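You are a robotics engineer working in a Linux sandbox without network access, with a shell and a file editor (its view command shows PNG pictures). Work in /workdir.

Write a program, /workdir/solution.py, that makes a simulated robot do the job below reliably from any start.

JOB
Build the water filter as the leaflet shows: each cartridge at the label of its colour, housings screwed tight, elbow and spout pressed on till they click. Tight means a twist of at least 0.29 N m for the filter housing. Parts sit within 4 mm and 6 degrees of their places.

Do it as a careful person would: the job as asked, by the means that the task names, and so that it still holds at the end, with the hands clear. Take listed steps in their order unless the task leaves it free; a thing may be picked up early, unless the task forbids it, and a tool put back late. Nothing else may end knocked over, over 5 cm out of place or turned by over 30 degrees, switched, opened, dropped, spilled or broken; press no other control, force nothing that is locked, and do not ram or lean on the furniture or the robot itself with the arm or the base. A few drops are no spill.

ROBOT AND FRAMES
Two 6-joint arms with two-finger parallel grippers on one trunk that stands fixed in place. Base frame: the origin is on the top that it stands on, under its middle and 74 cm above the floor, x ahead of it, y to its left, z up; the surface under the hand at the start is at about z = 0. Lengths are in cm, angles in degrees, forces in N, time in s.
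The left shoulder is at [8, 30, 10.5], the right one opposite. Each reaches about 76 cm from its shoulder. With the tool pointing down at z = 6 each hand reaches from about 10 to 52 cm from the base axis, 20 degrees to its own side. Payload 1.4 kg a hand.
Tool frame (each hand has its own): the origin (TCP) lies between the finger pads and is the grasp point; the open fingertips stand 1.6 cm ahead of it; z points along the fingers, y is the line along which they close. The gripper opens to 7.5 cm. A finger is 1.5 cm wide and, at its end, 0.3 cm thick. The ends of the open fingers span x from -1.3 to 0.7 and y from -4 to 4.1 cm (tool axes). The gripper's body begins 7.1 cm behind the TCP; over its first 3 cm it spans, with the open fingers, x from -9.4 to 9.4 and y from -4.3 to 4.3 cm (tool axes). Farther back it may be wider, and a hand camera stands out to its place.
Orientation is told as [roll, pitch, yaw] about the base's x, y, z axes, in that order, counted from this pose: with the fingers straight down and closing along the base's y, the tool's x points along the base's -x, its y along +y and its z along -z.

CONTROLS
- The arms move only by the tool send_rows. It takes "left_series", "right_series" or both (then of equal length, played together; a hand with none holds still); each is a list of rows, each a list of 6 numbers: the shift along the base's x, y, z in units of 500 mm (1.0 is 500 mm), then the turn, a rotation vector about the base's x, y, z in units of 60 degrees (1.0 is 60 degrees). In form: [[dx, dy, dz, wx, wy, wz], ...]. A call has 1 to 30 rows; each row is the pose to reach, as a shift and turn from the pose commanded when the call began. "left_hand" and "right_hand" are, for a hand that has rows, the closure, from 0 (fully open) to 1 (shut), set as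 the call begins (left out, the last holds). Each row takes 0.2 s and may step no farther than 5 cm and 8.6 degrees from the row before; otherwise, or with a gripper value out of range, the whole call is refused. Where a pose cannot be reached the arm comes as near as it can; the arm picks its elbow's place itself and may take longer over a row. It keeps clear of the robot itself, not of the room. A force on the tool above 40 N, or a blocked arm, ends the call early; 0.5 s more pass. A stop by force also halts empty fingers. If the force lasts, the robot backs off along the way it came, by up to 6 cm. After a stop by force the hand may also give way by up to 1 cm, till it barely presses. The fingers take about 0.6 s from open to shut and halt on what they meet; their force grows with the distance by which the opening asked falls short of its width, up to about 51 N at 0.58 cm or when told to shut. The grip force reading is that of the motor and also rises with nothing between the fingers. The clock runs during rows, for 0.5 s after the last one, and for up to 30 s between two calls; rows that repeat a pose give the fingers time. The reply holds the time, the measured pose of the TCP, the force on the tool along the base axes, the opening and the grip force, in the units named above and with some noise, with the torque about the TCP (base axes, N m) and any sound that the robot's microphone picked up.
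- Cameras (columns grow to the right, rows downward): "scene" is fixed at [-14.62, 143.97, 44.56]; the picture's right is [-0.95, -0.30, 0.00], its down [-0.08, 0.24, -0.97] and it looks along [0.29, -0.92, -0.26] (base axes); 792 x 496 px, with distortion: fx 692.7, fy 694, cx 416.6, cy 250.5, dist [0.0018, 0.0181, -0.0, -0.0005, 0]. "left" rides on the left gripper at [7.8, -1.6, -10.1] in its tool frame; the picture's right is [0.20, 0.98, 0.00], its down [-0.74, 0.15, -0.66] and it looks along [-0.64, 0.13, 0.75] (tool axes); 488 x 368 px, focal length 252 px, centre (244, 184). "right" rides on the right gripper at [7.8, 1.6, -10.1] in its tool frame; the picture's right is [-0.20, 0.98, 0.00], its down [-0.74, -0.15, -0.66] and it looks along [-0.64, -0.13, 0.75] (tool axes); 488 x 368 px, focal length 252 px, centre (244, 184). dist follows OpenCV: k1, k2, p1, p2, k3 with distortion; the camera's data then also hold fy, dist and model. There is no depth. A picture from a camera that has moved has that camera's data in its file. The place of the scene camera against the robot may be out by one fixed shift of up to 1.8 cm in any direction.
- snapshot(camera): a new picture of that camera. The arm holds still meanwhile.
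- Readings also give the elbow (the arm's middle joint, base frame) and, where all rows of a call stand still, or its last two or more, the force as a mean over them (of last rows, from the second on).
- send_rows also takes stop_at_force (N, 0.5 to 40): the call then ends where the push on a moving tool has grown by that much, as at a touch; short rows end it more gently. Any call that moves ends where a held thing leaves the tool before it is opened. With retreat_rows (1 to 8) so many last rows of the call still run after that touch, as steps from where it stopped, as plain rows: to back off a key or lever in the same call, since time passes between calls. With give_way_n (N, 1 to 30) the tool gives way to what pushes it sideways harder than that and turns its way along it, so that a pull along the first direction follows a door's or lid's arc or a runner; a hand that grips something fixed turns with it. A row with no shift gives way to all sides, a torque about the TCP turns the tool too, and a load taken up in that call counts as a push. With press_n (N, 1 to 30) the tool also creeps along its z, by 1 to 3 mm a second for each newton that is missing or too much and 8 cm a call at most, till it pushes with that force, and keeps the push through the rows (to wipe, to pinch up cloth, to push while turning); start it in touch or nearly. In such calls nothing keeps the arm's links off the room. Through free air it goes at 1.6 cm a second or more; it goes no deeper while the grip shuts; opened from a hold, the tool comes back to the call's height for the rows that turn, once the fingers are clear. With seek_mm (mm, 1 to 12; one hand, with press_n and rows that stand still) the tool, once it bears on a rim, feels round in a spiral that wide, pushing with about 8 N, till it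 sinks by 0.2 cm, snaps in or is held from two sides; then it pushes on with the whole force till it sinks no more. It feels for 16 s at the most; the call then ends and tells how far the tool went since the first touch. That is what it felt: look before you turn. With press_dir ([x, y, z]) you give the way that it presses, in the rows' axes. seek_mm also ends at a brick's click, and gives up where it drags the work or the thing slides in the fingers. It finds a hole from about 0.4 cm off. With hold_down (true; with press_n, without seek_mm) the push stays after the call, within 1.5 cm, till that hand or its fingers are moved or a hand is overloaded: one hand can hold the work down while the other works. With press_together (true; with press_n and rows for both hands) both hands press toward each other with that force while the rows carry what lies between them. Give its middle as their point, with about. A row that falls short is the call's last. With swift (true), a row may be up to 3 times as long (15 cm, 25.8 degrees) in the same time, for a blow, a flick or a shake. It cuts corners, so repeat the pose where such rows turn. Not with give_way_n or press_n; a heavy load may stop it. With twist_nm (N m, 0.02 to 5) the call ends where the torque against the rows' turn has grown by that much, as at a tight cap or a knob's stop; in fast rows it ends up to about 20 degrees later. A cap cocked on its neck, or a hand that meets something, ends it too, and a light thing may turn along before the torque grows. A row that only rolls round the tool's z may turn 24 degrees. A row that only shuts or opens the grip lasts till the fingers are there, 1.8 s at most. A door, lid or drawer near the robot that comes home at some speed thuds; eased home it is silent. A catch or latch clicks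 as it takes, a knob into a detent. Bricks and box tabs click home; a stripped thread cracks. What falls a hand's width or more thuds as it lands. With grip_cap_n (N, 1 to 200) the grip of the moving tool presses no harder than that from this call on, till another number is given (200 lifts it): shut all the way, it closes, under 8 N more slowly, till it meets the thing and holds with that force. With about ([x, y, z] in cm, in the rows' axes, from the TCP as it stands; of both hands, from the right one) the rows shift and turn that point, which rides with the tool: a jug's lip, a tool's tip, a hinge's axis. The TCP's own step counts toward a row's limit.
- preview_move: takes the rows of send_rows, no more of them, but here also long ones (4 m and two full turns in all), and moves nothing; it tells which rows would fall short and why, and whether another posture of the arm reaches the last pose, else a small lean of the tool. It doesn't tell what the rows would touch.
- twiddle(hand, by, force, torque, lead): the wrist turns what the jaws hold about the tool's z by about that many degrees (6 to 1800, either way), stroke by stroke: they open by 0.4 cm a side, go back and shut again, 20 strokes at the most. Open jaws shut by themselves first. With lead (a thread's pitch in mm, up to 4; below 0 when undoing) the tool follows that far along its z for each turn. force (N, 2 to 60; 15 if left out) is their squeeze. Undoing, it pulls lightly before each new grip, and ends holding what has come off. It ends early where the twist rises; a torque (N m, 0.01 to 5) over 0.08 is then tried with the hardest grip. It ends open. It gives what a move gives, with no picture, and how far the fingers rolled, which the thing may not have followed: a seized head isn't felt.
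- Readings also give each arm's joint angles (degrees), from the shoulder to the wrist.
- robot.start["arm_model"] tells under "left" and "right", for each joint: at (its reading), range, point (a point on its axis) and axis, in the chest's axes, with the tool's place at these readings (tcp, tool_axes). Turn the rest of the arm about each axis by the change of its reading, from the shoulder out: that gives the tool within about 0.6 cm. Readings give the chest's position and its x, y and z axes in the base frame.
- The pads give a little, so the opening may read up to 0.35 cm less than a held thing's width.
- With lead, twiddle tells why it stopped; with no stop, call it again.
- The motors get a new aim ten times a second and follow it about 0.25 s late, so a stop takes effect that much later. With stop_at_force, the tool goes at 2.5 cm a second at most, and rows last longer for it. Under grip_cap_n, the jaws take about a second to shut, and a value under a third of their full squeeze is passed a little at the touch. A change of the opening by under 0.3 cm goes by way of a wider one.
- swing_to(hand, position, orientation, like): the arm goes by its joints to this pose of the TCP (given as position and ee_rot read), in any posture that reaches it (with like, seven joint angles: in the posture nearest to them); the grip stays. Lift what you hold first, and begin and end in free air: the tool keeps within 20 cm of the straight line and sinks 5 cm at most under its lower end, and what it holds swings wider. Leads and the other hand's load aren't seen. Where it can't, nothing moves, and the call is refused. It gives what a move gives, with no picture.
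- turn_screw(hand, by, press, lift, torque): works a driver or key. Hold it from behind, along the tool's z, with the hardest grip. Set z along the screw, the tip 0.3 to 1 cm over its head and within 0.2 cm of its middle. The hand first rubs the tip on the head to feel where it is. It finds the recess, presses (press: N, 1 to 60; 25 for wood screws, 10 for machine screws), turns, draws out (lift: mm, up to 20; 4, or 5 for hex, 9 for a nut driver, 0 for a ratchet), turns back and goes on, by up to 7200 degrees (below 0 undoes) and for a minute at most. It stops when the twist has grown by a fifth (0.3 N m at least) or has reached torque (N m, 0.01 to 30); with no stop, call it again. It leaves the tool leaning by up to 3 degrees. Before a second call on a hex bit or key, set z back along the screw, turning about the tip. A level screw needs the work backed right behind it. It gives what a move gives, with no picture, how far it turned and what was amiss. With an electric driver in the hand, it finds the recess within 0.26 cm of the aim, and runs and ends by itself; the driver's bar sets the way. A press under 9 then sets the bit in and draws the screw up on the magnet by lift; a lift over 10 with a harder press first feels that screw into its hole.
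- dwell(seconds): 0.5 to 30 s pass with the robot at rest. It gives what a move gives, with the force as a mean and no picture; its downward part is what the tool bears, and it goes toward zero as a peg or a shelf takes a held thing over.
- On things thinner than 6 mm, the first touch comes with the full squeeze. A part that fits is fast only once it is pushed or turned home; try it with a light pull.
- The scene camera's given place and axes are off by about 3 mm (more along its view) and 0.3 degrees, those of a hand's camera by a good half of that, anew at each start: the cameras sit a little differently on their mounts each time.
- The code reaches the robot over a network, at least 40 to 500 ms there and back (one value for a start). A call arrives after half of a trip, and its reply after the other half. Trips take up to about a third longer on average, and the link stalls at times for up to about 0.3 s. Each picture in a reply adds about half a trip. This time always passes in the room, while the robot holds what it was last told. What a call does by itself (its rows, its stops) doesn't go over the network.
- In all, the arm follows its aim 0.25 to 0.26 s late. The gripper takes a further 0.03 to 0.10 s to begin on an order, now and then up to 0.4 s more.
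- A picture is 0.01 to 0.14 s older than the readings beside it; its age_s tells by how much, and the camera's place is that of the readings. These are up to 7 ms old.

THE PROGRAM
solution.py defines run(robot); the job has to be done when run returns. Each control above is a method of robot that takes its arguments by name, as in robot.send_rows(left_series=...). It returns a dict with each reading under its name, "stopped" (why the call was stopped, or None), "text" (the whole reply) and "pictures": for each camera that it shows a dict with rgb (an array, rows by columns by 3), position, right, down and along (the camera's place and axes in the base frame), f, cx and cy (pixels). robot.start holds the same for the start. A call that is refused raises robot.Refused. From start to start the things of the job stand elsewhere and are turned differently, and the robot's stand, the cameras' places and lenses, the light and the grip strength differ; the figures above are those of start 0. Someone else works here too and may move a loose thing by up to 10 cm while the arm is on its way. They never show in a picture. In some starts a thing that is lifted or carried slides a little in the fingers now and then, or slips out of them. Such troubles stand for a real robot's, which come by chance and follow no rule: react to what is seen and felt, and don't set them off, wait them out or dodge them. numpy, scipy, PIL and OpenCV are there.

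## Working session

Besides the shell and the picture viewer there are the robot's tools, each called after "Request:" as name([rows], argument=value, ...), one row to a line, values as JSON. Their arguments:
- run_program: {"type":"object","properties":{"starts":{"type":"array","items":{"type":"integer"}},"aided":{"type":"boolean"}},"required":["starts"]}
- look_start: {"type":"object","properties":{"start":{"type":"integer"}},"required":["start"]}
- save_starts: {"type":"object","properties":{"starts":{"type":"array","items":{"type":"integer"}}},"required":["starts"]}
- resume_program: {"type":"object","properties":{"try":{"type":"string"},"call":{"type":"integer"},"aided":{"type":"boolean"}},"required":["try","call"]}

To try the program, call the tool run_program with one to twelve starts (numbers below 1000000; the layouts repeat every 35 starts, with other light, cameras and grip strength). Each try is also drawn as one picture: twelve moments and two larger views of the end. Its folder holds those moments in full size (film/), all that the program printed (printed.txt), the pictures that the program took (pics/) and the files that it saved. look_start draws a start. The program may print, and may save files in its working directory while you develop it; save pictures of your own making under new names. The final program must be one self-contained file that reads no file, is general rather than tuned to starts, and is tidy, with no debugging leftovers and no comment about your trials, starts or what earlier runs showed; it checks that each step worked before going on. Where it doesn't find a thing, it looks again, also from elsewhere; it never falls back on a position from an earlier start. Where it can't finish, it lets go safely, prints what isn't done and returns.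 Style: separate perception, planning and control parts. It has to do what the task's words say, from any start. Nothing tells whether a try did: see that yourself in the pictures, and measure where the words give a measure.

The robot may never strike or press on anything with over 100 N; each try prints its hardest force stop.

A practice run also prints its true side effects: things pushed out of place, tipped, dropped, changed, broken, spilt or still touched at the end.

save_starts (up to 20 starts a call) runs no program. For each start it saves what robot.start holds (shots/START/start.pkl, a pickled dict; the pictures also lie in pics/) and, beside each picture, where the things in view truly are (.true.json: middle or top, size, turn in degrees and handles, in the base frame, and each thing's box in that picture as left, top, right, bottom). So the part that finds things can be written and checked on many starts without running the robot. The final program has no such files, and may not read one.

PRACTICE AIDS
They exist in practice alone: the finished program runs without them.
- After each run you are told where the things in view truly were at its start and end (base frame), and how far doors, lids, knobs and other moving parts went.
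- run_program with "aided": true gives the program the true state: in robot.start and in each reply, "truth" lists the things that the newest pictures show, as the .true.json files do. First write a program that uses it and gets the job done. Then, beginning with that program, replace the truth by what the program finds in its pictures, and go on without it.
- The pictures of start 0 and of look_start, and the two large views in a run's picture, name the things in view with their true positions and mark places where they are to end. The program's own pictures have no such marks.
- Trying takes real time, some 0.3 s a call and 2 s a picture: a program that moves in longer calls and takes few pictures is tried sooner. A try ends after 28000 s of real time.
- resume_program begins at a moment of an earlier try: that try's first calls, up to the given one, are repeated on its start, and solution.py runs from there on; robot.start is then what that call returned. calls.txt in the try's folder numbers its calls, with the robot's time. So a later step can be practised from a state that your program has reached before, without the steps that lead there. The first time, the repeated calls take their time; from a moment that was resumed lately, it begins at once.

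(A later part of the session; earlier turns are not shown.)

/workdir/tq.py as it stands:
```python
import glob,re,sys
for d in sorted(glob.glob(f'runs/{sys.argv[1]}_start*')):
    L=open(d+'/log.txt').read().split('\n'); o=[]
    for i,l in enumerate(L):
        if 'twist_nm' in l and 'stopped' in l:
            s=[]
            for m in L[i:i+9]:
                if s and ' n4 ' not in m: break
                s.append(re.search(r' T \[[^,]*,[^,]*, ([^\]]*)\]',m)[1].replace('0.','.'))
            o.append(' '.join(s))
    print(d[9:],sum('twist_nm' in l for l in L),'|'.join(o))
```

Request:
run_program(starts=[105,106,107,108,109,110,111,112,113,114,115,116])

```text
start 105: the program ran to its end; ended at 1075 s after 658 calls; force stops 0; side effects: none; picture: runs/024_start105/film.png
truly, at the start (base frame, cm): filter manifold middle [33.5, 16.0, 4.1], turned -90.0 degrees; housing seal middle [25.5, 39.5, 1.7], turned -90.0 degrees; cartridge washer middle [45.0, 23.5, 1.6], turned -90.0 degrees; cream filter cartridge middle [32.8, 55.4, 4.7], turned 103.0 degrees; centring cap middle [12.3, 20.2, 0.9], turned 179.0 degrees; housing seal middle [35.0, 39.5, 1.7], turned -90.0 degrees; cartridge washer middle [45.0, 16.0, 1.6], turned -90.0 degrees; black filter cartridge middle [41.7, 63.4, 1.9], turned 0.0 degrees; housing seal middle [44.5, 39.5, 1.7], turned -90.0 degrees; cartridge washer middle [45.0, 8.5, 1.6], turned -90.0 degrees; orange filter cartridge middle [25.7, 56.6, 4.7], turned -173.0 degrees; centring cap middle [49.6, -9.5, 1.6], turned 101.0 degrees; filter housing middle [17.3, -8.6, 6.1], turned -75.0 degrees; filter housing middle [30.6, -7.7, 6.4], turned 26.0 degrees; filter housing middle [46.7, -18.2, 6.4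], turned -147.0 degrees; inlet elbow middle [43.0, 33.4, 2.4], turned -17.0 degrees
truly, at the end (base frame, cm): filter manifold middle [33.5, 16.0, 4.1], turned -90.0 degrees; housing seal middle [33.5, 7.7, 4.1], turned -92.0 degrees; cream filter cartridge middle [33.5, 24.4, 10.1], turned 51.0 degrees; centring cap middle [33.4, 24.4, 14.3], turned -43.0 degrees; housing seal middle [33.5, 16.0, 4.1], turned -134.0 degrees; black filter cartridge middle [33.5, 16.0, 10.2], turned 81.0 degrees; centring cap middle [33.4, 16.0, 14.4], turned 103.0 degrees; housing seal middle [33.5, 24.5, 4.1], turned -102.0 degrees; orange filter cartridge middle [33.4, 7.6, 10.2], turned 90.0 degrees; centring cap middle [33.4, 7.6, 14.4], turned -179.0 degrees; filter housing middle [33.5, 16.0, 10.1], turned 2.0 degrees; filter housing middle [33.5, 24.4, 10.1], turned 64.0 degrees; filter housing middle [33.5, 7.6, 10.1], turned -113.0 degrees; inlet elbow middle [33.5, 30.9, 5.9], turned -90.0 degrees; swan-neck spout middle [31.4, 1.8, 10.6], turned -91.0 degrees

start 106: the program ran to its end; ended at 1449 s after 696 calls; force stops 0; side effects: none; picture: runs/024_start106/film.png
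truly, at the start (base frame, cm): filter manifold middle [33.5, 6.0, 4.1], turned -90.0 degrees; housing seal middle [25.5, 29.5, 1.7], turned -90.0 degrees; cartridge washer middle [45.0, 13.5, 1.6], turned -90.0 degrees; cream filter cartridge middle [29.1, 38.6, 4.7], turned -76.0 degrees; centring cap middle [15.2, -9.8, 0.9], turned 147.0 degrees; housing seal middle [35.0, 29.5, 1.7], turned -90.0 degrees; cartridge washer middle [45.0, 6.0, 1.6], turned -90.0 degrees; black filter cartridge middle [40.9, 39.8, 4.7], turned 28.0 degrees; centring cap middle [16.2, -1.4, 0.9], turned 55.0 degrees; housing seal middle [44.5, 29.5, 1.7], turned -90.0 degrees; cartridge washer middle [45.0, -1.5, 1.6], turned -90.0 degrees; orange filter cartridge middle [22.4, 36.6, 4.7], turned -161.0 degrees; centring cap middle [59.3, -19.9, 0.9], turned 168.0 degrees; filter housing middle [35.3, -21.7, 6.4], turned -106.0 degrees; filter housing middle [37.2, -31.4, 6.6], turned -26.0 degrees; filter housing middle [43.5, -16.7, 6.4], turned -103.0 degrees
truly, at the end (base frame, cm): filter manifold middle [33.5, 6.0, 4.1], turned -90.0 degrees; housing seal middle [33.4, -2.3, 4.1], turned 158.0 degrees; cream filter cartridge middle [33.5, 14.5, 10.1], turned -131.0 degrees; centring cap middle [33.4, 6.1, 14.4], turned -163.0 degrees; housing seal middle [33.4, 6.1, 4.1], turned -130.0 degrees; cartridge washer middle [33.4, 6.0, 5.9], turned -102.0 degrees; black filter cartridge middle [33.4, 6.0, 10.2], turned -34.0 degrees; centring cap middle [33.4, 14.4, 14.3], turned 96.0 degrees; housing seal middle [33.4, 14.4, 4.1], turned -131.0 degrees; orange filter cartridge middle [33.4, -2.3, 10.2], turned 85.0 degrees; centring cap middle [33.5, -2.4, 14.4], turned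 156.0 degrees; filter housing middle [33.5, 14.4, 10.1], turned -81.0 degrees; filter housing middle [33.4, -2.4, 10.1], turned 17.0 degrees; filter housing middle [33.5, 6.0, 10.1], turned -138.0 degrees; inlet elbow middle [33.5, 20.9, 5.9], turned -90.0 degrees; swan-neck spout middle [31.4, -8.3, 10.6], turned -90.0 degrees

start 107: the program ran to its end; ended at 1238 s after 729 calls; force stops 0; side effects: none; picture: runs/024_start107/film.png
truly, at the start (base frame, cm): filter manifold middle [24.5, 15.1, 4.1], turned 117.0 degrees; housing seal middle [25.5, 39.5, 1.7], turned -90.0 degrees; cartridge washer middle [45.0, 23.5, 1.6], turned -90.0 degrees; cream filter cartridge middle [23.4, 62.0, 1.9], turned 0.0 degrees; centring cap middle [25.6, -8.1, 1.6], turned 144.0 degrees; housing seal middle [35.0, 39.5, 1.7], turned -90.0 degrees; cartridge washer middle [45.0, 16.0, 1.6], turned -90.0 degrees; black filter cartridge middle [44.8, 55.9, 4.7], turned -109.0 degrees; centring cap middle [23.4, -21.2, 1.6], turned 128.0 degrees; housing seal middle [44.5, 39.5, 1.7], turned -90.0 degrees; cartridge washer middle [45.0, 8.5, 1.6], turned -90.0 degrees; centring cap middle [42.6, -22.7, 1.6], turned -16.0 degrees; filter housing middle [11.9, -10.7, 5.7], turned -175.0 degrees; filter housing middle [34.2, -10.8, 6.4], turned 14.0 degrees; filter housing middle [44.5, -14.0, 6.4], turned -90.0 degrees; inlet elbow middle [42.3, 32.1, 2.4], turned -18.0 degrees
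truly, at the end (base frame, cm): filter manifold middle [24.5, 15.2, 4.1], turned 117.0 degrees; housing seal middle [24.6, 15.2, 4.1], turned -142.0 degrees; cream filter cartridge middle [28.3, 7.7, 10.1], turned 28.0 degrees; centring cap middle [24.5, 15.2, 14.4], turned 160.0 degrees; housing seal middle [28.3, 7.7, 4.1], turned -142.0 degrees; black filter cartridge middle [24.5, 15.2, 10.2], turned 178.0 degrees; centring cap middle [28.3, 7.7, 14.3], turned 113.0 degrees; housing seal middle [20.8, 22.7, 4.1], turned -60.0 degrees; orange filter cartridge middle [20.7, 22.7, 10.2], turned 18.0 degrees; centring cap middle [20.6, 22.7, 14.4], turned 36.0 degrees; filter housing middle [24.5, 15.2, 10.1], turned -134.0 degrees; filter housing middle [28.3, 7.7, 10.1], turned 8.0 degrees; filter housing middle [20.7, 22.7, 10.1], turned -32.0 degrees; inlet elbow middle [31.2, 1.9, 5.9], turned 118.0 degrees; swan-neck spout middle [19.8, 28.8, 10.6], turned 117.0 degrees

start 108: the program ran to its end; ended at 1115 s after 643 calls; force stops 0; side effects: none; picture: runs/024_start108/film.png
truly, at the start (base frame, cm): filter manifold middle [27.6, 11.4, 4.1], turned -89.0 degrees; housing seal middle [25.5, 34.5, 1.7], turned -90.0 degrees; cartridge washer middle [45.0, 18.5, 1.6], turned -90.0 degrees; cream filter cartridge middle [31.7, 44.1, 4.7], turned 122.0 degrees; centring cap middle [11.4, -1.6, 0.9], turned 115.0 degrees; housing seal middle [35.0, 34.5, 1.7], turned -90.0 degrees; cartridge washer middle [45.0, 11.0, 1.6], turned -90.0 degrees; black filter cartridge middle [43.5, 50.4, 4.7], turned 71.0 degrees; centring cap middle [43.5, -26.8, 1.6], turned -179.0 degrees; housing seal middle [44.5, 34.5, 1.7], turned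 -90.0 degrees; cartridge washer middle [45.0, 3.5, 1.6], turned -90.0 degrees; centring cap middle [37.3, -12.4, 1.6], turned 162.0 degrees; filter housing middle [22.6, -23.5, 6.4], turned -32.0 degrees; filter housing middle [36.6, -23.0, 6.4], turned -80.0 degrees; filter housing middle [59.1, -15.9, 5.7], turned 26.0 degrees; inlet elbow middle [50.2, 23.8, 2.4], turned -95.0 degrees
truly, at the end (base frame, cm): filter manifold middle [27.6, 11.5, 4.1], turned -89.0 degrees; housing seal middle [27.7, 11.4, 4.1], turned -131.0 degrees; cream filter cartridge middle [27.4, 19.9, 10.1], turned 73.0 degrees; centring cap middle [27.4, 19.9, 14.3], turned 173.0 degrees; housing seal middle [27.4, 19.9, 4.1], turned -112.0 degrees; black filter cartridge middle [27.6, 11.5, 10.2], turned 1.0 degrees; centring cap middle [27.8, 3.1, 14.4], turned 69.0 degrees; housing seal middle [27.8, 3.1, 4.1], turned -147.0 degrees; orange filter cartridge middle [27.9, 3.1, 10.2], turned -119.0 degrees; centring cap middle [27.6, 11.5, 14.4], turned -128.0 degrees; filter housing middle [27.4, 19.9, 10.1], turned 14.0 degrees; filter housing middle [27.8, 3.1, 10.1], turned -41.0 degrees; filter housing middle [27.6, 11.5, 10.1], turned 71.0 degrees; inlet elbow middle [27.3, 26.3, 5.9], turned -89.0 degrees; swan-neck spout middle [25.9, -2.9, 10.6], turned -88.0 degrees

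start 109: the program ran to its end; ended at 1417 s after 904 calls; force stops 0; side effects: none; picture: runs/024_start109/film.png
truly, at the start (base frame, cm): filter manifold middle [24.0, 18.8, 4.1], turned -90.0 degrees; housing seal middle [20.5, 39.5, 1.7], turned -90.0 degrees; cartridge washer middle [40.0, 23.5, 1.6], turned -90.0 degrees; cream filter cartridge middle [25.8, 53.0, 4.7], turned -172.0 degrees; centring cap middle [27.8, -2.6, 1.6], turned -167.0 degrees; housing seal middle [30.0, 39.5, 1.7], turned -90.0 degrees; cartridge washer middle [40.0, 16.0, 1.6], turned -90.0 degrees; black filter cartridge middle [33.3, 59.6, 4.0], turned -4.0 degrees; centring cap middle [39.6, -21.2, 1.6], turned -168.0 degrees; housing seal middle [39.5, 39.5, 1.7], turned -90.0 degrees; cartridge washer middle [40.0, 8.5, 1.6], turned -90.0 degrees; orange filter cartridge middle [11.1, 40.1, 4.0], turned 68.0 degrees; centring cap middle [16.4, -5.0, 1.6], turned 91.0 degrees; filter housing middle [17.6, -19.6, 6.4], turned -170.0 degrees; filter housing middle [28.7, -17.1, 6.4], turned -24.0 degrees; filter housing middle [54.9, -13.6, 2.8], turned 91.0 degrees
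truly, at the end (base frame, cm): filter manifold middle [23.9, 18.8, 4.1], turned -91.0 degrees; housing seal middle [23.9, 10.4, 4.1], turned -79.0 degrees; cream filter cartridge middle [24.0, 27.2, 10.1], turned 132.0 degrees; centring cap middle [23.9, 27.2, 14.3], turned -124.0 degrees; housing seal middle [24.0, 18.8, 4.1], turned -154.0 degrees; black filter cartridge middle [23.9, 18.8, 10.2], turned -92.0 degrees; centring cap middle [23.7, 10.4, 14.4], turned -150.0 degrees; housing seal middle [24.0, 27.2, 4.1], turned -106.0 degrees; orange filter cartridge middle [23.8, 10.4, 10.2], turned 76.0 degrees; centring cap middle [23.9, 18.7, 14.4], turned 135.0 degrees; filter housing middle [23.9, 18.8, 10.1], turned -141.0 degrees; filter housing middle [24.0, 27.2, 10.1], turned 38.0 degrees; filter housing middle [23.8, 10.4, 10.1], turned 72.0 degrees; inlet elbow middle [24.1, 33.6, 5.9], turned -91.0 degrees; swan-neck spout middle [21.7, 4.6, 10.6], turned -93.0 degrees

start 110: the program ran to its end; ended at 1603 s after 873 calls; force stops 0; side effects: none; picture: runs/024_start110/film.png
truly, at the start (base frame, cm): filter manifold middle [21.9, 15.6, 4.1], turned 104.0 degrees; housing seal middle [20.5, 39.5, 1.7], turned -90.0 degrees; cartridge washer middle [40.0, 23.5, 1.6], turned -90.0 degrees; cream filter cartridge middle [28.1, 53.1, 4.7], turned -147.0 degrees; centring cap middle [19.3, -5.5, 1.6], turned -90.0 degrees; housing seal middle [30.0, 39.5, 1.7], turned -90.0 degrees; cartridge washer middle [40.0, 16.0, 1.6], turned -90.0 degrees; black filter cartridge middle [51.1, 48.5, 1.9], turned 91.0 degrees; centring cap middle [35.6, -23.8, 1.6], turned -170.0 degrees; housing seal middle [39.5, 39.5, 1.7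], turned -90.0 degrees; cartridge washer middle [40.0, 8.5, 1.6], turned -90.0 degrees; orange filter cartridge middle [20.8, 56.1, 4.7], turned -105.0 degrees; centring cap middle [42.7, -12.1, 1.6], turned -20.0 degrees; filter housing middle [11.0, -8.3, 5.7], turned 165.0 degrees; filter housing middle [25.0, -19.5, 6.4], turned 134.0 degrees; filter housing middle [30.0, -7.8, 6.4], turned 72.0 degrees
truly, at the end (base frame, cm): filter manifold middle [22.1, 15.7, 4.1], turned 103.0 degrees; housing seal middle [20.2, 23.9, 4.1], turned -73.0 degrees; cream filter cartridge middle [24.0, 7.6, 10.1], turned 103.0 degrees; centring cap middle [20.1, 23.8, 14.4], turned 59.0 degrees; housing seal middle [22.1, 15.7, 4.1], turned -150.0 degrees; black filter cartridge middle [22.1, 15.7, 10.2], turned -141.0 degrees; centring cap middle [24.0, 7.6, 14.3], turned -151.0 degrees; housing seal middle [24.0, 7.5, 4.1], turned -161.0 degrees; orange filter cartridge middle [20.2, 23.8, 10.2], turned 175.0 degrees; centring cap middle [22.0, 15.7, 14.4], turned 0.0 degrees; filter housing middle [20.2, 23.9, 10.1], turned -114.0 degrees; filter housing middle [22.1, 15.7, 10.1], turned 154.0 degrees; filter housing middle [24.0, 7.6, 10.1], turned 80.0 degrees; inlet elbow middle [25.5, 1.3, 5.9], turned 101.0 degrees; swan-neck spout middle [20.8, 30.1, 10.6], turned 104.0 degrees

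start 111: the program ran to its end; ended at 1154 s after 671 calls; force stops 0; side effects: none; picture: runs/024_start111/film.png
truly, at the start (base frame, cm): filter manifold middle [35.4, 10.3, 4.1], turned -88.0 degrees; housing seal middle [25.5, 34.5, 1.7], turned -90.0 degrees; cartridge washer middle [45.0, 18.5, 1.6], turned -90.0 degrees; cream filter cartridge middle [32.3, 48.3, 4.7], turned -170.0 degrees; centring cap middle [11.7, 13.6, 0.9], turned 0.0 degrees; housing seal middle [35.0, 34.5, 1.7], turned -90.0 degrees; cartridge washer middle [45.0, 11.0, 1.6], turned -90.0 degrees; centring cap middle [23.6, -1.6, 1.6], turned 176.0 degrees; housing seal middle [44.5, 34.5, 1.7], turned -90.0 degrees; cartridge washer middle [45.0, 3.5, 1.6], turned -90.0 degrees; orange filter cartridge middle [23.5, 50.4, 4.7], turned 52.0 degrees; centring cap middle [25.5, -16.6, 1.6], turned -166.0 degrees; filter housing middle [6.8, -12.0, 5.7], turned 137.0 degrees; filter housing middle [34.6, -25.1, 6.4], turned 39.0 degrees; filter housing middle [46.3, -12.2, 6.4], turned 100.0 degrees; inlet elbow middle [47.9, 25.7, 2.4], turned -176.0 degrees
truly, at the end (base frame, cm): filter manifold middle [35.4, 10.3, 4.1], turned -88.0 degrees; housing seal middle [35.6, 2.0, 4.1], turned 152.0 degrees; cream filter cartridge middle [35.0, 18.7, 10.1], turned 131.0 degrees; centring cap middle [35.6, 1.9, 14.4], turned -4.0 degrees; housing seal middle [35.4, 10.2, 4.1], turned -140.0 degrees; black filter cartridge middle [35.3, 10.3, 10.2], turned -79.0 degrees; centring cap middle [35.1, 18.7, 14.3], turned -137.0 degrees; housing seal middle [35.0, 18.8, 4.1], turned -113.0 degrees; orange filter cartridge middle [35.6, 1.9, 10.2], turned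 -47.0 degrees; centring cap middle [35.3, 10.3, 14.4], turned -128.0 degrees; filter housing middle [35.1, 18.7, 10.1], turned -151.0 degrees; filter housing middle [35.7, 1.9, 10.1], turned 71.0 degrees; filter housing middle [35.4, 10.3, 10.1], turned 130.0 degrees; inlet elbow middle [34.8, 25.2, 5.9], turned -88.0 degrees; swan-neck spout middle [33.8, -4.1, 10.6], turned -87.0 degrees

start 112: the program ran to its end; ended at 2496 s after 971 calls; force stops 0; side effects: none; picture: runs/024_start112/film.png
truly, at the start (base frame, cm): filter manifold middle [33.5, -4.0, 4.1], turned -90.0 degrees; housing seal middle [25.5, 19.5, 1.7], turned -90.0 degrees; cartridge washer middle [45.0, 3.5, 1.6], turned -90.0 degrees; cream filter cartridge middle [38.1, 27.1, 4.7], turned -148.0 degrees; centring cap middle [24.0, -14.8, 1.6], turned 95.0 degrees; housing seal middle [35.0, 19.5, 1.7], turned -90.0 degrees; cartridge washer middle [45.0, -4.0, 1.6], turned -90.0 degrees; black filter cartridge middle [50.4, 43.5, 1.9], turned 172.0 degrees; centring cap middle [13.5, -14.9, 0.9], turned -169.0 degrees; housing seal middle [44.5, 19.5, 1.7], turned -90.0 degrees; cartridge washer middle [45.0, -11.5, 1.6], turned -90.0 degrees; orange filter cartridge middle [22.5, 29.7, 4.7], turned -55.0 degrees; centring cap middle [23.8, -1.2, 1.6], turned 149.0 degrees; filter housing middle [21.3, -42.7, 6.4], turned 114.0 degrees; filter housing middle [36.2, -30.0, 6.4], turned 64.0 degrees; filter housing middle [44.6, -31.2, 6.4], turned -86.0 degrees
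truly, at the end (base frame, cm): filter manifold middle [33.5, -4.0, 4.1], turned -90.0 degrees; housing seal middle [33.5, 4.4, 4.1], turned -101.0 degrees; cream filter cartridge middle [33.4, 4.4, 10.1], turned 170.0 degrees; centring cap middle [33.4, -4.0, 14.4], turned 88.0 degrees; housing seal middle [33.4, -12.4, 4.1], turned -168.0 degrees; black filter cartridge middle [33.5, -4.0, 10.2], turned -72.0 degrees; centring cap middle [33.4, 4.4, 14.3], turned -97.0 degrees; housing seal middle [33.4, -4.0, 4.1], turned -118.0 degrees; orange filter cartridge middle [33.5, -12.3, 10.2], turned -137.0 degrees; centring cap middle [33.4, -12.4, 14.4], turned 132.0 degrees; filter housing middle [33.5, -4.0, 10.1], turned -125.0 degrees; filter housing middle [33.4, -12.4, 10.1], turned 111.0 degrees; filter housing middle [33.5, 4.4, 10.1], turned -34.0 degrees; inlet elbow middle [33.5, 10.9, 5.9], turned -88.0 degrees; swan-neck spout middle [43.1, -16.9, 3.2], turned -140.0 degrees; linen tray middle [32.0, 69.0, 1.4], turned -90.0 degrees

start 113: the program ran to its end; ended at 1301 s after 683 calls; force stops 0; side effects: none; picture: runs/024_start113/film.png
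truly, at the start (base frame, cm): filter manifold middle [33.5, 16.0, 4.1], turned -90.0 degrees; housing seal middle [25.5, 39.5, 1.7], turned -90.0 degrees; cartridge washer middle [45.0, 23.5, 1.6], turned -90.0 degrees; cream filter cartridge middle [41.0, 48.3, 4.7], turned -46.0 degrees; centring cap middle [22.7, 11.5, 1.6], turned -44.0 degrees; housing seal middle [35.0, 39.5, 1.7], turned -90.0 degrees; cartridge washer middle [45.0, 16.0, 1.6], turned -90.0 degrees; black filter cartridge middle [55.8, 41.1, 4.0], turned 74.0 degrees; centring cap middle [6.9, -9.8, 0.9], turned 121.0 degrees; housing seal middle [44.5, 39.5, 1.7], turned -90.0 degrees; cartridge washer middle [45.0, 8.5, 1.6], turned -90.0 degrees; orange filter cartridge middle [28.3, 63.5, 4.0], turned 87.0 degrees; centring cap middle [50.1, -20.7, 1.6], turned 170.0 degrees; filter housing middle [21.1, -7.3, 6.4], turned 107.0 degrees; filter housing middle [33.9, -20.0, 6.4], turned 70.0 degrees; filter housing middle [49.8, -12.9, 6.4], turned -124.0 degrees
truly, at the end (base frame, cm): filter manifold middle [33.5, 16.0, 4.1], turned -90.0 degrees; housing seal middle [33.5, 24.4, 4.1], turned -127.0 degrees; cream filter cartridge middle [33.5, 24.4, 10.1], turned -92.0 degrees; centring cap middle [33.4, 24.4, 14.3], turned -15.0 degrees; housing seal middle [33.5, 16.0, 4.1], turned -102.0 degrees; black filter cartridge middle [33.5, 16.1, 10.2], turned 29.0 degrees; centring cap middle [33.5, 16.1, 14.4], turned -146.0 degrees; housing seal middle [33.5, 7.7, 4.1], turned -126.0 degrees; orange filter cartridge middle [33.5, 7.7, 10.2], turned -11.0 degrees; centring cap middle [33.5, 7.7, 14.4], turned 144.0 degrees; filter housing middle [33.5, 24.4, 10.1], turned 164.0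 degrees; filter housing middle [33.5, 16.0, 10.1], turned 120.0 degrees; filter housing middle [33.5, 7.6, 10.1], turned -99.0 degrees; inlet elbow middle [33.5, 30.9, 5.9], turned -91.0 degrees; swan-neck spout middle [31.4, 1.8, 10.6], turned -91.0 degrees

start 114: the program ran to its end; ended at 1160 s after 672 calls; force stops 0; side effects: none; picture: runs/024_start114/film.png
truly, at the start (base frame, cm): filter manifold middle [33.5, 6.0, 4.1], turned -90.0 degrees; housing seal middle [25.5, 29.5, 1.7], turned -90.0 degrees; cartridge washer middle [45.0, 13.5, 1.6], turned -90.0 degrees; cream filter cartridge middle [31.2, 40.2, 4.7], turned 118.0 degrees; centring cap middle [20.9, 5.9, 1.6], turned 26.0 degrees; housing seal middle [35.0, 29.5, 1.7], turned -90.0 degrees; cartridge washer middle [45.0, 6.0, 1.6], turned -90.0 degrees; black filter cartridge middle [39.3, 40.2, 4.7], turned 36.0 degrees; centring cap middle [39.1, -23.7, 1.6], turned 2.0 degrees; housing seal middle [44.5, 29.5, 1.7], turned -90.0 degrees; cartridge washer middle [45.0, -1.5, 1.6], turned -90.0 degrees; orange filter cartridge middle [34.7, 50.8, 4.0], turned -138.0 degrees; centring cap middle [49.1, -19.7, 1.6], turned 42.0 degrees; filter housing middle [24.4, -26.5, 6.4], turned 78.0 degrees; filter housing middle [38.1, -32.1, 6.4], turned -178.0 degrees; filter housing middle [47.8, -30.6, 6.4], turned 51.0 degrees
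truly, at the end (base frame, cm): filter manifold middle [33.5, 6.0, 4.1], turned -90.0 degrees; housing seal middle [33.5, 14.4, 4.1], turned -125.0 degrees; cream filter cartridge middle [33.5, 14.4, 10.1], turned 73.0 degrees; centring cap middle [33.6, 14.4, 14.3], turned 50.0 degrees; housing seal middle [33.5, 6.0, 4.1], turned -127.0 degrees; black filter cartridge middle [33.5, 6.0, 10.2], turned -12.0 degrees; centring cap middle [33.5, -2.4, 14.4], turned -10.0 degrees; housing seal middle [33.5, -2.4, 4.1], turned 145.0 degrees; orange filter cartridge middle [33.5, -2.3, 10.2], turned 121.0 degrees; centring cap middle [33.5, 6.1, 14.4], turned 79.0 degrees; filter housing middle [33.5, 14.4, 10.1], turned 108.0 degrees; filter housing middle [33.5, 6.0, 10.1], turned -134.0 degrees; filter housing middle [33.5, -2.4, 10.1], turned 94.0 degrees; inlet elbow middle [33.6, 20.9, 5.9], turned -92.0 degrees; swan-neck spout middle [31.5, -8.3, 10.6], turned -89.0 degrees

start 115: the program ran to its end; ended at 1183 s after 737 calls; force stops 0; side effects: none; picture: runs/024_start115/film.png
truly, at the start (base frame, cm): filter manifold middle [15.6, 12.4, 3.8], turned -178.0 degrees; housing seal middle [25.5, 29.5, 1.7], turned -90.0 degrees; cartridge washer middle [45.0, 13.5, 1.6], turned -90.0 degrees; cream filter cartridge middle [34.1, 53.4, 1.9], turned -174.0 degrees; centring cap middle [40.0, 5.3, 1.6], turned 1.0 degrees; housing seal middle [35.0, 29.5, 1.7], turned -90.0 degrees; cartridge washer middle [45.0, 6.0, 1.6], turned -90.0 degrees; black filter cartridge middle [49.3, 52.6, 1.9], turned 174.0 degrees; centring cap middle [42.5, -33.3, 1.6], turned 6.0 degrees; housing seal middle [44.5, 29.5, 1.7], turned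 -90.0 degrees; cartridge washer middle [45.0, -1.5, 1.6], turned -90.0 degrees; orange filter cartridge middle [29.2, 41.2, 4.7], turned -90.0 degrees; centring cap middle [9.5, -12.2, 0.9], turned 166.0 degrees; filter housing middle [27.1, -28.5, 6.4], turned -162.0 degrees; filter housing middle [35.4, -20.1, 6.4], turned 71.0 degrees; filter housing middle [44.8, -20.3, 6.4], turned -93.0 degrees
truly, at the end (base frame, cm): filter manifold middle [15.8, 12.7, 3.8], turned 179.0 degrees; housing seal middle [24.2, 12.4, 4.1], turned -128.0 degrees; cream filter cartridge middle [24.0, 12.5, 10.0], turned -91.0 degrees; centring cap middle [23.9, 12.6, 14.2], turned -5.0 degrees; housing seal middle [7.4, 12.9, 3.6], turned -141.0 degrees; black filter cartridge middle [15.6, 12.7, 9.8], turned 150.0 degrees; centring cap middle [7.1, 12.9, 13.8], turned -55.0 degrees; housing seal middle [15.8, 12.6, 3.8], turned -144.0 degrees; orange filter cartridge middle [7.2, 12.9, 9.6], turned 158.0 degrees; centring cap middle [15.5, 12.7, 14.0], turned -170.0 degrees; filter housing middle [15.7, 12.7, 9.8], turned -142.0 degrees; filter housing middle [24.1, 12.5, 10.0], turned 80.0 degrees; filter housing middle [7.3, 12.9, 9.6], turned -28.0 degrees; inlet elbow middle [30.6, 12.3, 6.0], turned 179.0 degrees; swan-neck spout middle [1.4, 15.1, 9.9], turned 178.0 degrees

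start 116: the program ran to its end; ended at 1232 s after 661 calls; force stops 0; side effects: none; picture: runs/024_start116/film.png
truly, at the start (base frame, cm): filter manifold middle [33.5, -4.0, 4.1], turned -90.0 degrees; housing seal middle [25.5, 19.5, 1.7], turned -90.0 degrees; cartridge washer middle [45.0, 3.5, 1.6], turned -90.0 degrees; cream filter cartridge middle [45.3, 43.3, 1.9], turned -172.0 degrees; centring cap middle [27.4, -26.3, 1.6], turned -38.0 degrees; housing seal middle [35.0, 19.5, 1.7], turned -90.0 degrees; cartridge washer middle [45.0, -4.0, 1.6], turned -90.0 degrees; black filter cartridge middle [54.3, 40.1, 4.0], turned -64.0 degrees; centring cap middle [16.5, -16.0, 0.9], turned -49.0 degrees; housing seal middle [44.5, 19.5, 1.7], turned -90.0 degrees; cartridge washer middle [45.0, -11.5, 1.6], turned -90.0 degrees; orange filter cartridge middle [26.3, 33.7, 4.7], turned 138.0 degrees; centring cap middle [52.6, -30.5, 1.3], turned -109.0 degrees; filter housing middle [24.7, -43.1, 6.4], turned 91.0 degrees; filter housing middle [38.1, -32.6, 6.4], turned 115.0 degrees; filter housing middle [49.0, -42.4, 6.4], turned -25.0 degrees
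truly, at the end (base frame, cm): filter manifold middle [33.4, -4.0, 4.1], turned -90.0 degrees; housing seal middle [33.5, -4.0, 4.1], turned -117.0 degrees; cream filter cartridge middle [33.5, 4.3, 10.1], turned -53.0 degrees; centring cap middle [33.4, -4.0, 14.4], turned 2.0 degrees; housing seal middle [33.5, 4.3, 4.1], turned -114.0 degrees; black filter cartridge middle [33.4, -4.0, 10.2], turned -139.0 degrees; centring cap middle [33.4, 4.4, 14.3], turned -42.0 degrees; housing seal middle [33.4, -12.5, 4.1], turned -122.0 degrees; orange filter cartridge middle [33.4, -12.4, 10.2], turned 37.0 degrees; centring cap middle [33.4, -12.4, 14.4], turned -63.0 degrees; filter housing middle [33.4, -12.4, 10.1], turned 155.0 degrees; filter housing middle [33.4, -4.0, 10.1], turned 159.0 degrees; filter housing middle [33.5, 4.4, 10.1], turned 24.0 degrees; inlet elbow middle [33.5, 10.8, 5.9], turned -90.0 degrees; swan-neck spout middle [31.4, -18.3, 10.6], turned -91.0 degrees
```

```bash
cd /workdir; ./summ 024 | cut -c1-260; python tq.py 024 | cut -c1-200; grep -n "ADVANCE spout\|MOVE spout\|Trying\|SLIDE spout\|Giving\|Not done" runs/024_start112/log.txt | cut -c1-200
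```

```text
== runs/024_start105 170 pics; END cpu 45    mem 261 MB wall 38 | misses:  1 spout 
   The filter is built. @1142
== runs/024_start106 184 pics; END cpu 52    mem 290 MB wall 47 | misses: 
   a pose is out of reach. @591
   The filter is built. @1192
== runs/024_start107 187 pics; END cpu 59    mem 261 MB wall 45 | misses:  1 spout 
   the left arm was stopped in row 9 (left hand): the held thing left the tool; the commanded pose is now the measured one. @879
   the elbow isn't where it was. @1056
   The filter is built. @1282
== runs/024_start108 165 pics; END cpu 42    mem 246 MB wall 41 | misses: 
   The filter is built. @1077
== runs/024_start109 223 pics; END cpu 62    mem 257 MB wall 58 | misses:  24 spout 
   the spout doesn't sit right. @1436
   The filter is built. @1593
== runs/024_start110 223 pics; END cpu 85    mem 260 MB wall 53 | misses:  6 spout 
   the left arm has met something. @1188
   the spout has moved. @1206
   the left arm was stopped in row 8 (left hand): the held thing left the tool; the commanded pose is now the measured one. @1226
   no way is found to mount the spout. @1259,1311
   The filter is built. @1432
== runs/024_start111 169 pics; END cpu 47    mem 267 MB wall 43 | misses: 
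   The filter is built. @1138
== runs/024_start112 290 pics; END cpu 802    mem 429 MB wall 72 | misses:  2 elbow 1 housing 1 washer 
   the cap has moved. @499
   the spout isn't in the fingers. @1049
   the spout isn't where it was. @1058
   no way is found to mount the spout. @1187,1281,1375
   WALL LIMIT @1405
== runs/024_start113 176 pics; END cpu 42    mem 244 MB wall 45 | misses:  1 seal 1 spout 
   The filter is built. @1173
== runs/024_start114 171 pics; END cpu 46    mem 263 MB wall 39 | misses: 
   The filter is built. @1171
== runs/024_start115 194 pics; END cpu 48    mem 246 MB wall 40 | misses:  9 washer 
   the right arm has met something. @400,402,404
   The filter is built. @1290
== runs/024_start116 172 pics; END cpu 44    mem 245 MB wall 42 | misses: 
   The filter is built. @1144
start105 27 -.03 .13 .36 .47 .62|-.14 .12 .37 .48 .61|-.1 .08 .36 .51 .6
start106 29 -.16 .16 .41 .55|-.07 .21 .42 .51 .59|-.1 .12 .41 .5 .66
start107 32 -.12 .13 .38 .54 .67|-.09 .16 .39 .54 .6|-.1 .18 .39 .44 .63
start108 27 -.01 .19 .48 .57|-.05 .14 .34 .5 .66|-.09 .19 .39 .52 .61
start109 27 -.09 .14 .36 .48 .63|-.06 .19 .38 .51 .63|-.1 .14 .38 .5 .63
start110 28 -.1 .11 .38 .5 .63|-.11 .09 .39 .5 .64|-.12 .2 .41 .53 .66
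start111 28 -.08 .12 .41 .51 .68|-.01 .24 .37 .52 .61|-.09 .22 .39 .49 .59
start112 31 -.03 .19 .39 .55 .69|-.03 .23 .43 .49 .67|-.06 .2 .34 .5 .6
start113 27 -.08 .08 .4 .47 .61|-.14 .18 .37 .48 .59|-.15 .12 .43 .53 .63
start114 28 -.06 .18 .4 .54 .65|-.07 .15 .41 .46 .65|-.09 .17 .39 .53 .69
start115 27 -.11 .15 .4 .48 .57|-.07 .14 .4 .45 .61|-.07 .23 .4 .49 .56
start116 28 -.16 .12 .37 .46 .64|-.09 .14 .39 .52 .61|-.11 .15 .35 .51 .62
499:PRINT Trying again: the cap has moved.
1034:=== ADVANCE spout 1 call 653 cpu 39
1036:MOVE spout right tilt 20 cost 2.0 [ 48.88 -22.19   7.07] -> [ 33.61 -18.25   4.29] OUT
1049:PRINT Trying again: the spout isn't in the fingers.
1052:=== ADVANCE spout 1 call 665 cpu 40
1054:MOVE spout right tilt 40 cost 4.5 [ 48.79 -22.05   7.24] -> [ 33.61 -18.26   4.28] OUT
1058:PRINT Trying again: the spout isn't where it was.
1061:=== ADVANCE spout 1 call 669 cpu 40
1187:PRINT Trying again: no way is found to mount the spout.
1188:=== ADVANCE spout 1 call 776 cpu 415
1281:PRINT Trying again: no way is found to mount the spout.
1282:=== ADVANCE spout 1 call 861 cpu 583
1375:PRINT Trying again: no way is found to mount the spout.
1376:=== ADVANCE spout 1 call 946 cpu 753
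```

```bash
cd /workdir; cat ll; sed -n 1034,1075p runs/024_start112/log.txt | cut -c1-200; cat cp.py; python cp.py 3 1.2 024_start112:655:o 024_start112:657:o 024_start112:662:o 024_start112:667:o 024_start112:671 024_start112:673
```

```text
#!/bin/bash
# ll run a b : compact log by line numbers
sed -n "$2,$3p" runs/$1/log.txt | grep -v 'sup 0.00 n 0' | sed "s/send //; s/'//g; s/  */ /g; s/\(hand: 0\...\)[0-9]*/\1/; s/, /,/g; s/the commanded pose is now the measured one/CM/; s/ at \[[^]]*\]//; s/{stop_at_force: \([0-9]*\)}/S\1/; s/ tyaw [-0-9.]*//; s/ snap .*/s/" | ( [ -z "$T" ] && sed 's/ T \[[^]]*\]//' || cat ) | tr '\n' '~' | sed 's/s~ fit/s fit/g' | tr '~' '\n' | cut -c1-${W:-170}
=== ADVANCE spout 1 call 653 cpu 39
   mem 245 MB wall 43
MOVE spout right tilt 20 cost 2.0 [ 48.88 -22.19   7.07] -> [ 33.61 -18.25   4.29] OUT
#654 t1083 send l n22  [29.02, 30.04, 55.96] F [-0.2, 1.2, -1.3] T [0.07, 0.01, -0.04] w 3.46 0.1 
#655 t1087 send r n18 {'right_hand': 0.6799999999999999} [45.25, -24.45, 21.39] F [-4.9, -1.0, -3.9] T [-0.02, -0.04, -0.01] w 2.42 0.1 
#656 snap right
   fit spout sup 0.70 n 74 moved [-0.02  0.16  0.12] turn 0.8 tilt 0.3 at [ 47.17 -23.1    7.2 ]
#657 t1090 send r n9  [47.77, -22.82, 14.21] F [-3.6, -2.0, 0.5] T [0.09, 0.0, -0.02] w 2.42 0.1 
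#658 snap right
   fit spout sup 0.64 n 70 moved [-0.13  0.03  0.18] turn 1.3 tilt 0.5 at [ 47.07 -23.16   7.28]
#659 t1092 send r n6  [48.19, -22.39, 11.67] F [2.3, -0.5, 1.7] T [0.04, 0.01, 0.03] w 2.42 0.0 
#660 t1093 send r n2  [48.42, -22.28, 11.49] F [2.0, -0.5, 3.4] T [0.03, 0.1, 0.06] w 2.42 0.1 
#661 t1094 send r n2  [48.46, -22.29, 11.36] F [0.2, -0.9, 0.9] T [0.0, 0.03, 0.04] w 2.42 0.2 
#662 t1095 send r n3 {'grip_cap_n': 200, 'right_hand': 1.0} [48.42, -22.31, 11.33] F [-1.0, 0.4, 0.3] T [0.0, 0.01, 0.0] w 0.0 43.4 
#663 t1096 send r n2 {'right_hand': 1.0} [48.42, -22.3, 11.33] F [-1.2, -0.8, 0.1] T [0.0, 0.02, 0.04] w 0.0 42.8 
PRINT Trying again: the spout isn't in the fingers.
#664 t1097 send r n3 {'right_hand': 0.6799999999999999} [48.51, -22.35, 11.32] F [0.6, 0.4, 0.5] T [0.02, -0.01, -0.01] w 2.41 0.1 
#665 t1098 send r n4  [47.39, -22.75, 14.65] F [-3.6, -0.1, -4.2] T [0.04, -0.04, 0.0] w 2.41 0.2 
=== ADVANCE spout 1 call 665 cpu 40
   mem 245 MB wall 43
MOVE spout right tilt 40 cost 4.5 [ 48.79 -22.05   7.24] -> [ 33.61 -18.26   4.28] OUT
#666 t1101 send r n10 {'right_hand': 0.6799999999999999} [41.7, -25.3, 20.09] F [4.9, 0.7, 3.6] T [-0.07, 0.08, -0.07] w 2.41 0.1 
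#667 snap right
   fit spout sup 0.28 n 24 moved [-0.03 -0.12  0.01] turn 0.3 tilt 0.4 at [ 47.12 -23.26   7.1 ]
PRINT Trying again: the spout isn't where it was.
#668 t1102 send r n3 {'right_hand': 0.6799999999999999} [41.69, -25.28, 19.99] F [2.9, 0.7, 1.9] T [-0.02, 0.03, -0.05] w 2.41 0.0 
#669 t1104 send r n4  [39.66, -26.11, 22.56] F [0.1, 0.0, -2.2] T [0.0, -0.06, -0.03] w 2.41 0.0 
=== ADVANCE spout 1 call 669 cpu 40
   mem 245 MB wall 43
#670 t1106 send r n6 {'right_hand': 0.96} [30.62, -24.42, 22.66] F [-0.8, -1.1, -2.1] T [0.0, -0.02, 0.02] w 0.2 0.0 
#671 snap right
#672 t1108 send r n11 {'right_hand': 0.96} [44.15, -12.09, 24.07] F [2.1, -0.6, 1.3] T [-0.03, 0.09, 0.07] w 0.2 0.0 
#673 snap right
#674 t1114 send r n24 {'right_hand': 0.96} [51.56, -35.26, 23.07] F [1.2, 0.6, 0.6] T [0.06, -0.01, -0.02] w 0.2 0.2 
#675 snap right
   fit manifold sup 0.81 n 174 moved [-0.03 -0.04 -0.  ] turn 1.2 tilt 1.1 at [33.57 -4.    4.17]
   fit spout sup 0.32 n 66 moved [ 0.09 -0.3  -0.03] turn 3.6 tilt 2.2 at [ 31.57 -18.43  10.57]
#676 t1135 send r n16 {'right_hand': 0.96} [27.59, -17.41, 22.56] F [-0.5, -0.9, -0.1] T [0.03, -0.02, 0.04] w 0.2 0.0 
#677 snap right
#678 t1140 send r n20 {'right_hand': 0.96} [48.87, -13.7, 23.31] F [1.9, 0.0, 2.4] T [-0.08, 0.07, 0.02] w 0.2 0.1 
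#679 snap right
   fit manifold sup 0.88 n 408 moved [0.01 0.01 0.11] turn 0.7 tilt 0.6 at [33.58 -3.97  4.19]
"""cp.py cols scale run:call[:o] ... : montage of hand pictures (upright)"""
import sys,cv2; from rep import load; from mont import mont
C={}; ims=[]
for a in sys.argv[3:]:
    d,c,*o=a.split(':'); d=d or last; last=d
    if o: ims.append(cv2.resize(cv2.imread(f'runs/{d}/ov/{int(c):04d}.jpg')[...,::-1],None,fx=float(sys.argv[2])/2,fy=float(sys.argv[2])/2,interpolation=cv2.INTER_AREA)); continue
    if d not in C: C={d:load('runs/'+d)}
    ims.append(cv2.resize(cv2.imdecode(list(C[d][int(c)][2]['pictures'].values())[0]['rgb'],1)[::-1,::-1],None,fx=float(sys.argv[2]),fy=float(sys.argv[2]),interpolation=cv2.INTER_CUBIC))
mont(ims,'v/a.png',int(sys.argv[1]))[ WARN:0@0.459] global loadsave.cpp:275 findDecoder imread_('runs/024_start112/ov/0655.jpg'): can't open/read file: check file path/integrity
Traceback (most recent call last):
  File "/workdir/cp.py", line 6, in <module>
    if o: ims.append(cv2.resize(cv2.imread(f'runs/{d}/ov/{int(c):04d}.jpg')[...,::-1],None,fx=float(sys.argv[2])/2,fy=float(sys.argv[2])/2,interpolation=cv2.INTER_AREA)); continue
                                ~~~~~~~~~~~~~~~~~~~~~~~~~~~~~~~~~~~~~~~~~~~^^^^^^^^^^
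TypeError: 'NoneType' object is not subscriptable
```

```bash
cd /workdir; python cp.py 2 1.6 024_start112:656:o :658:o :667:o :671
```

```text
(no output)
```

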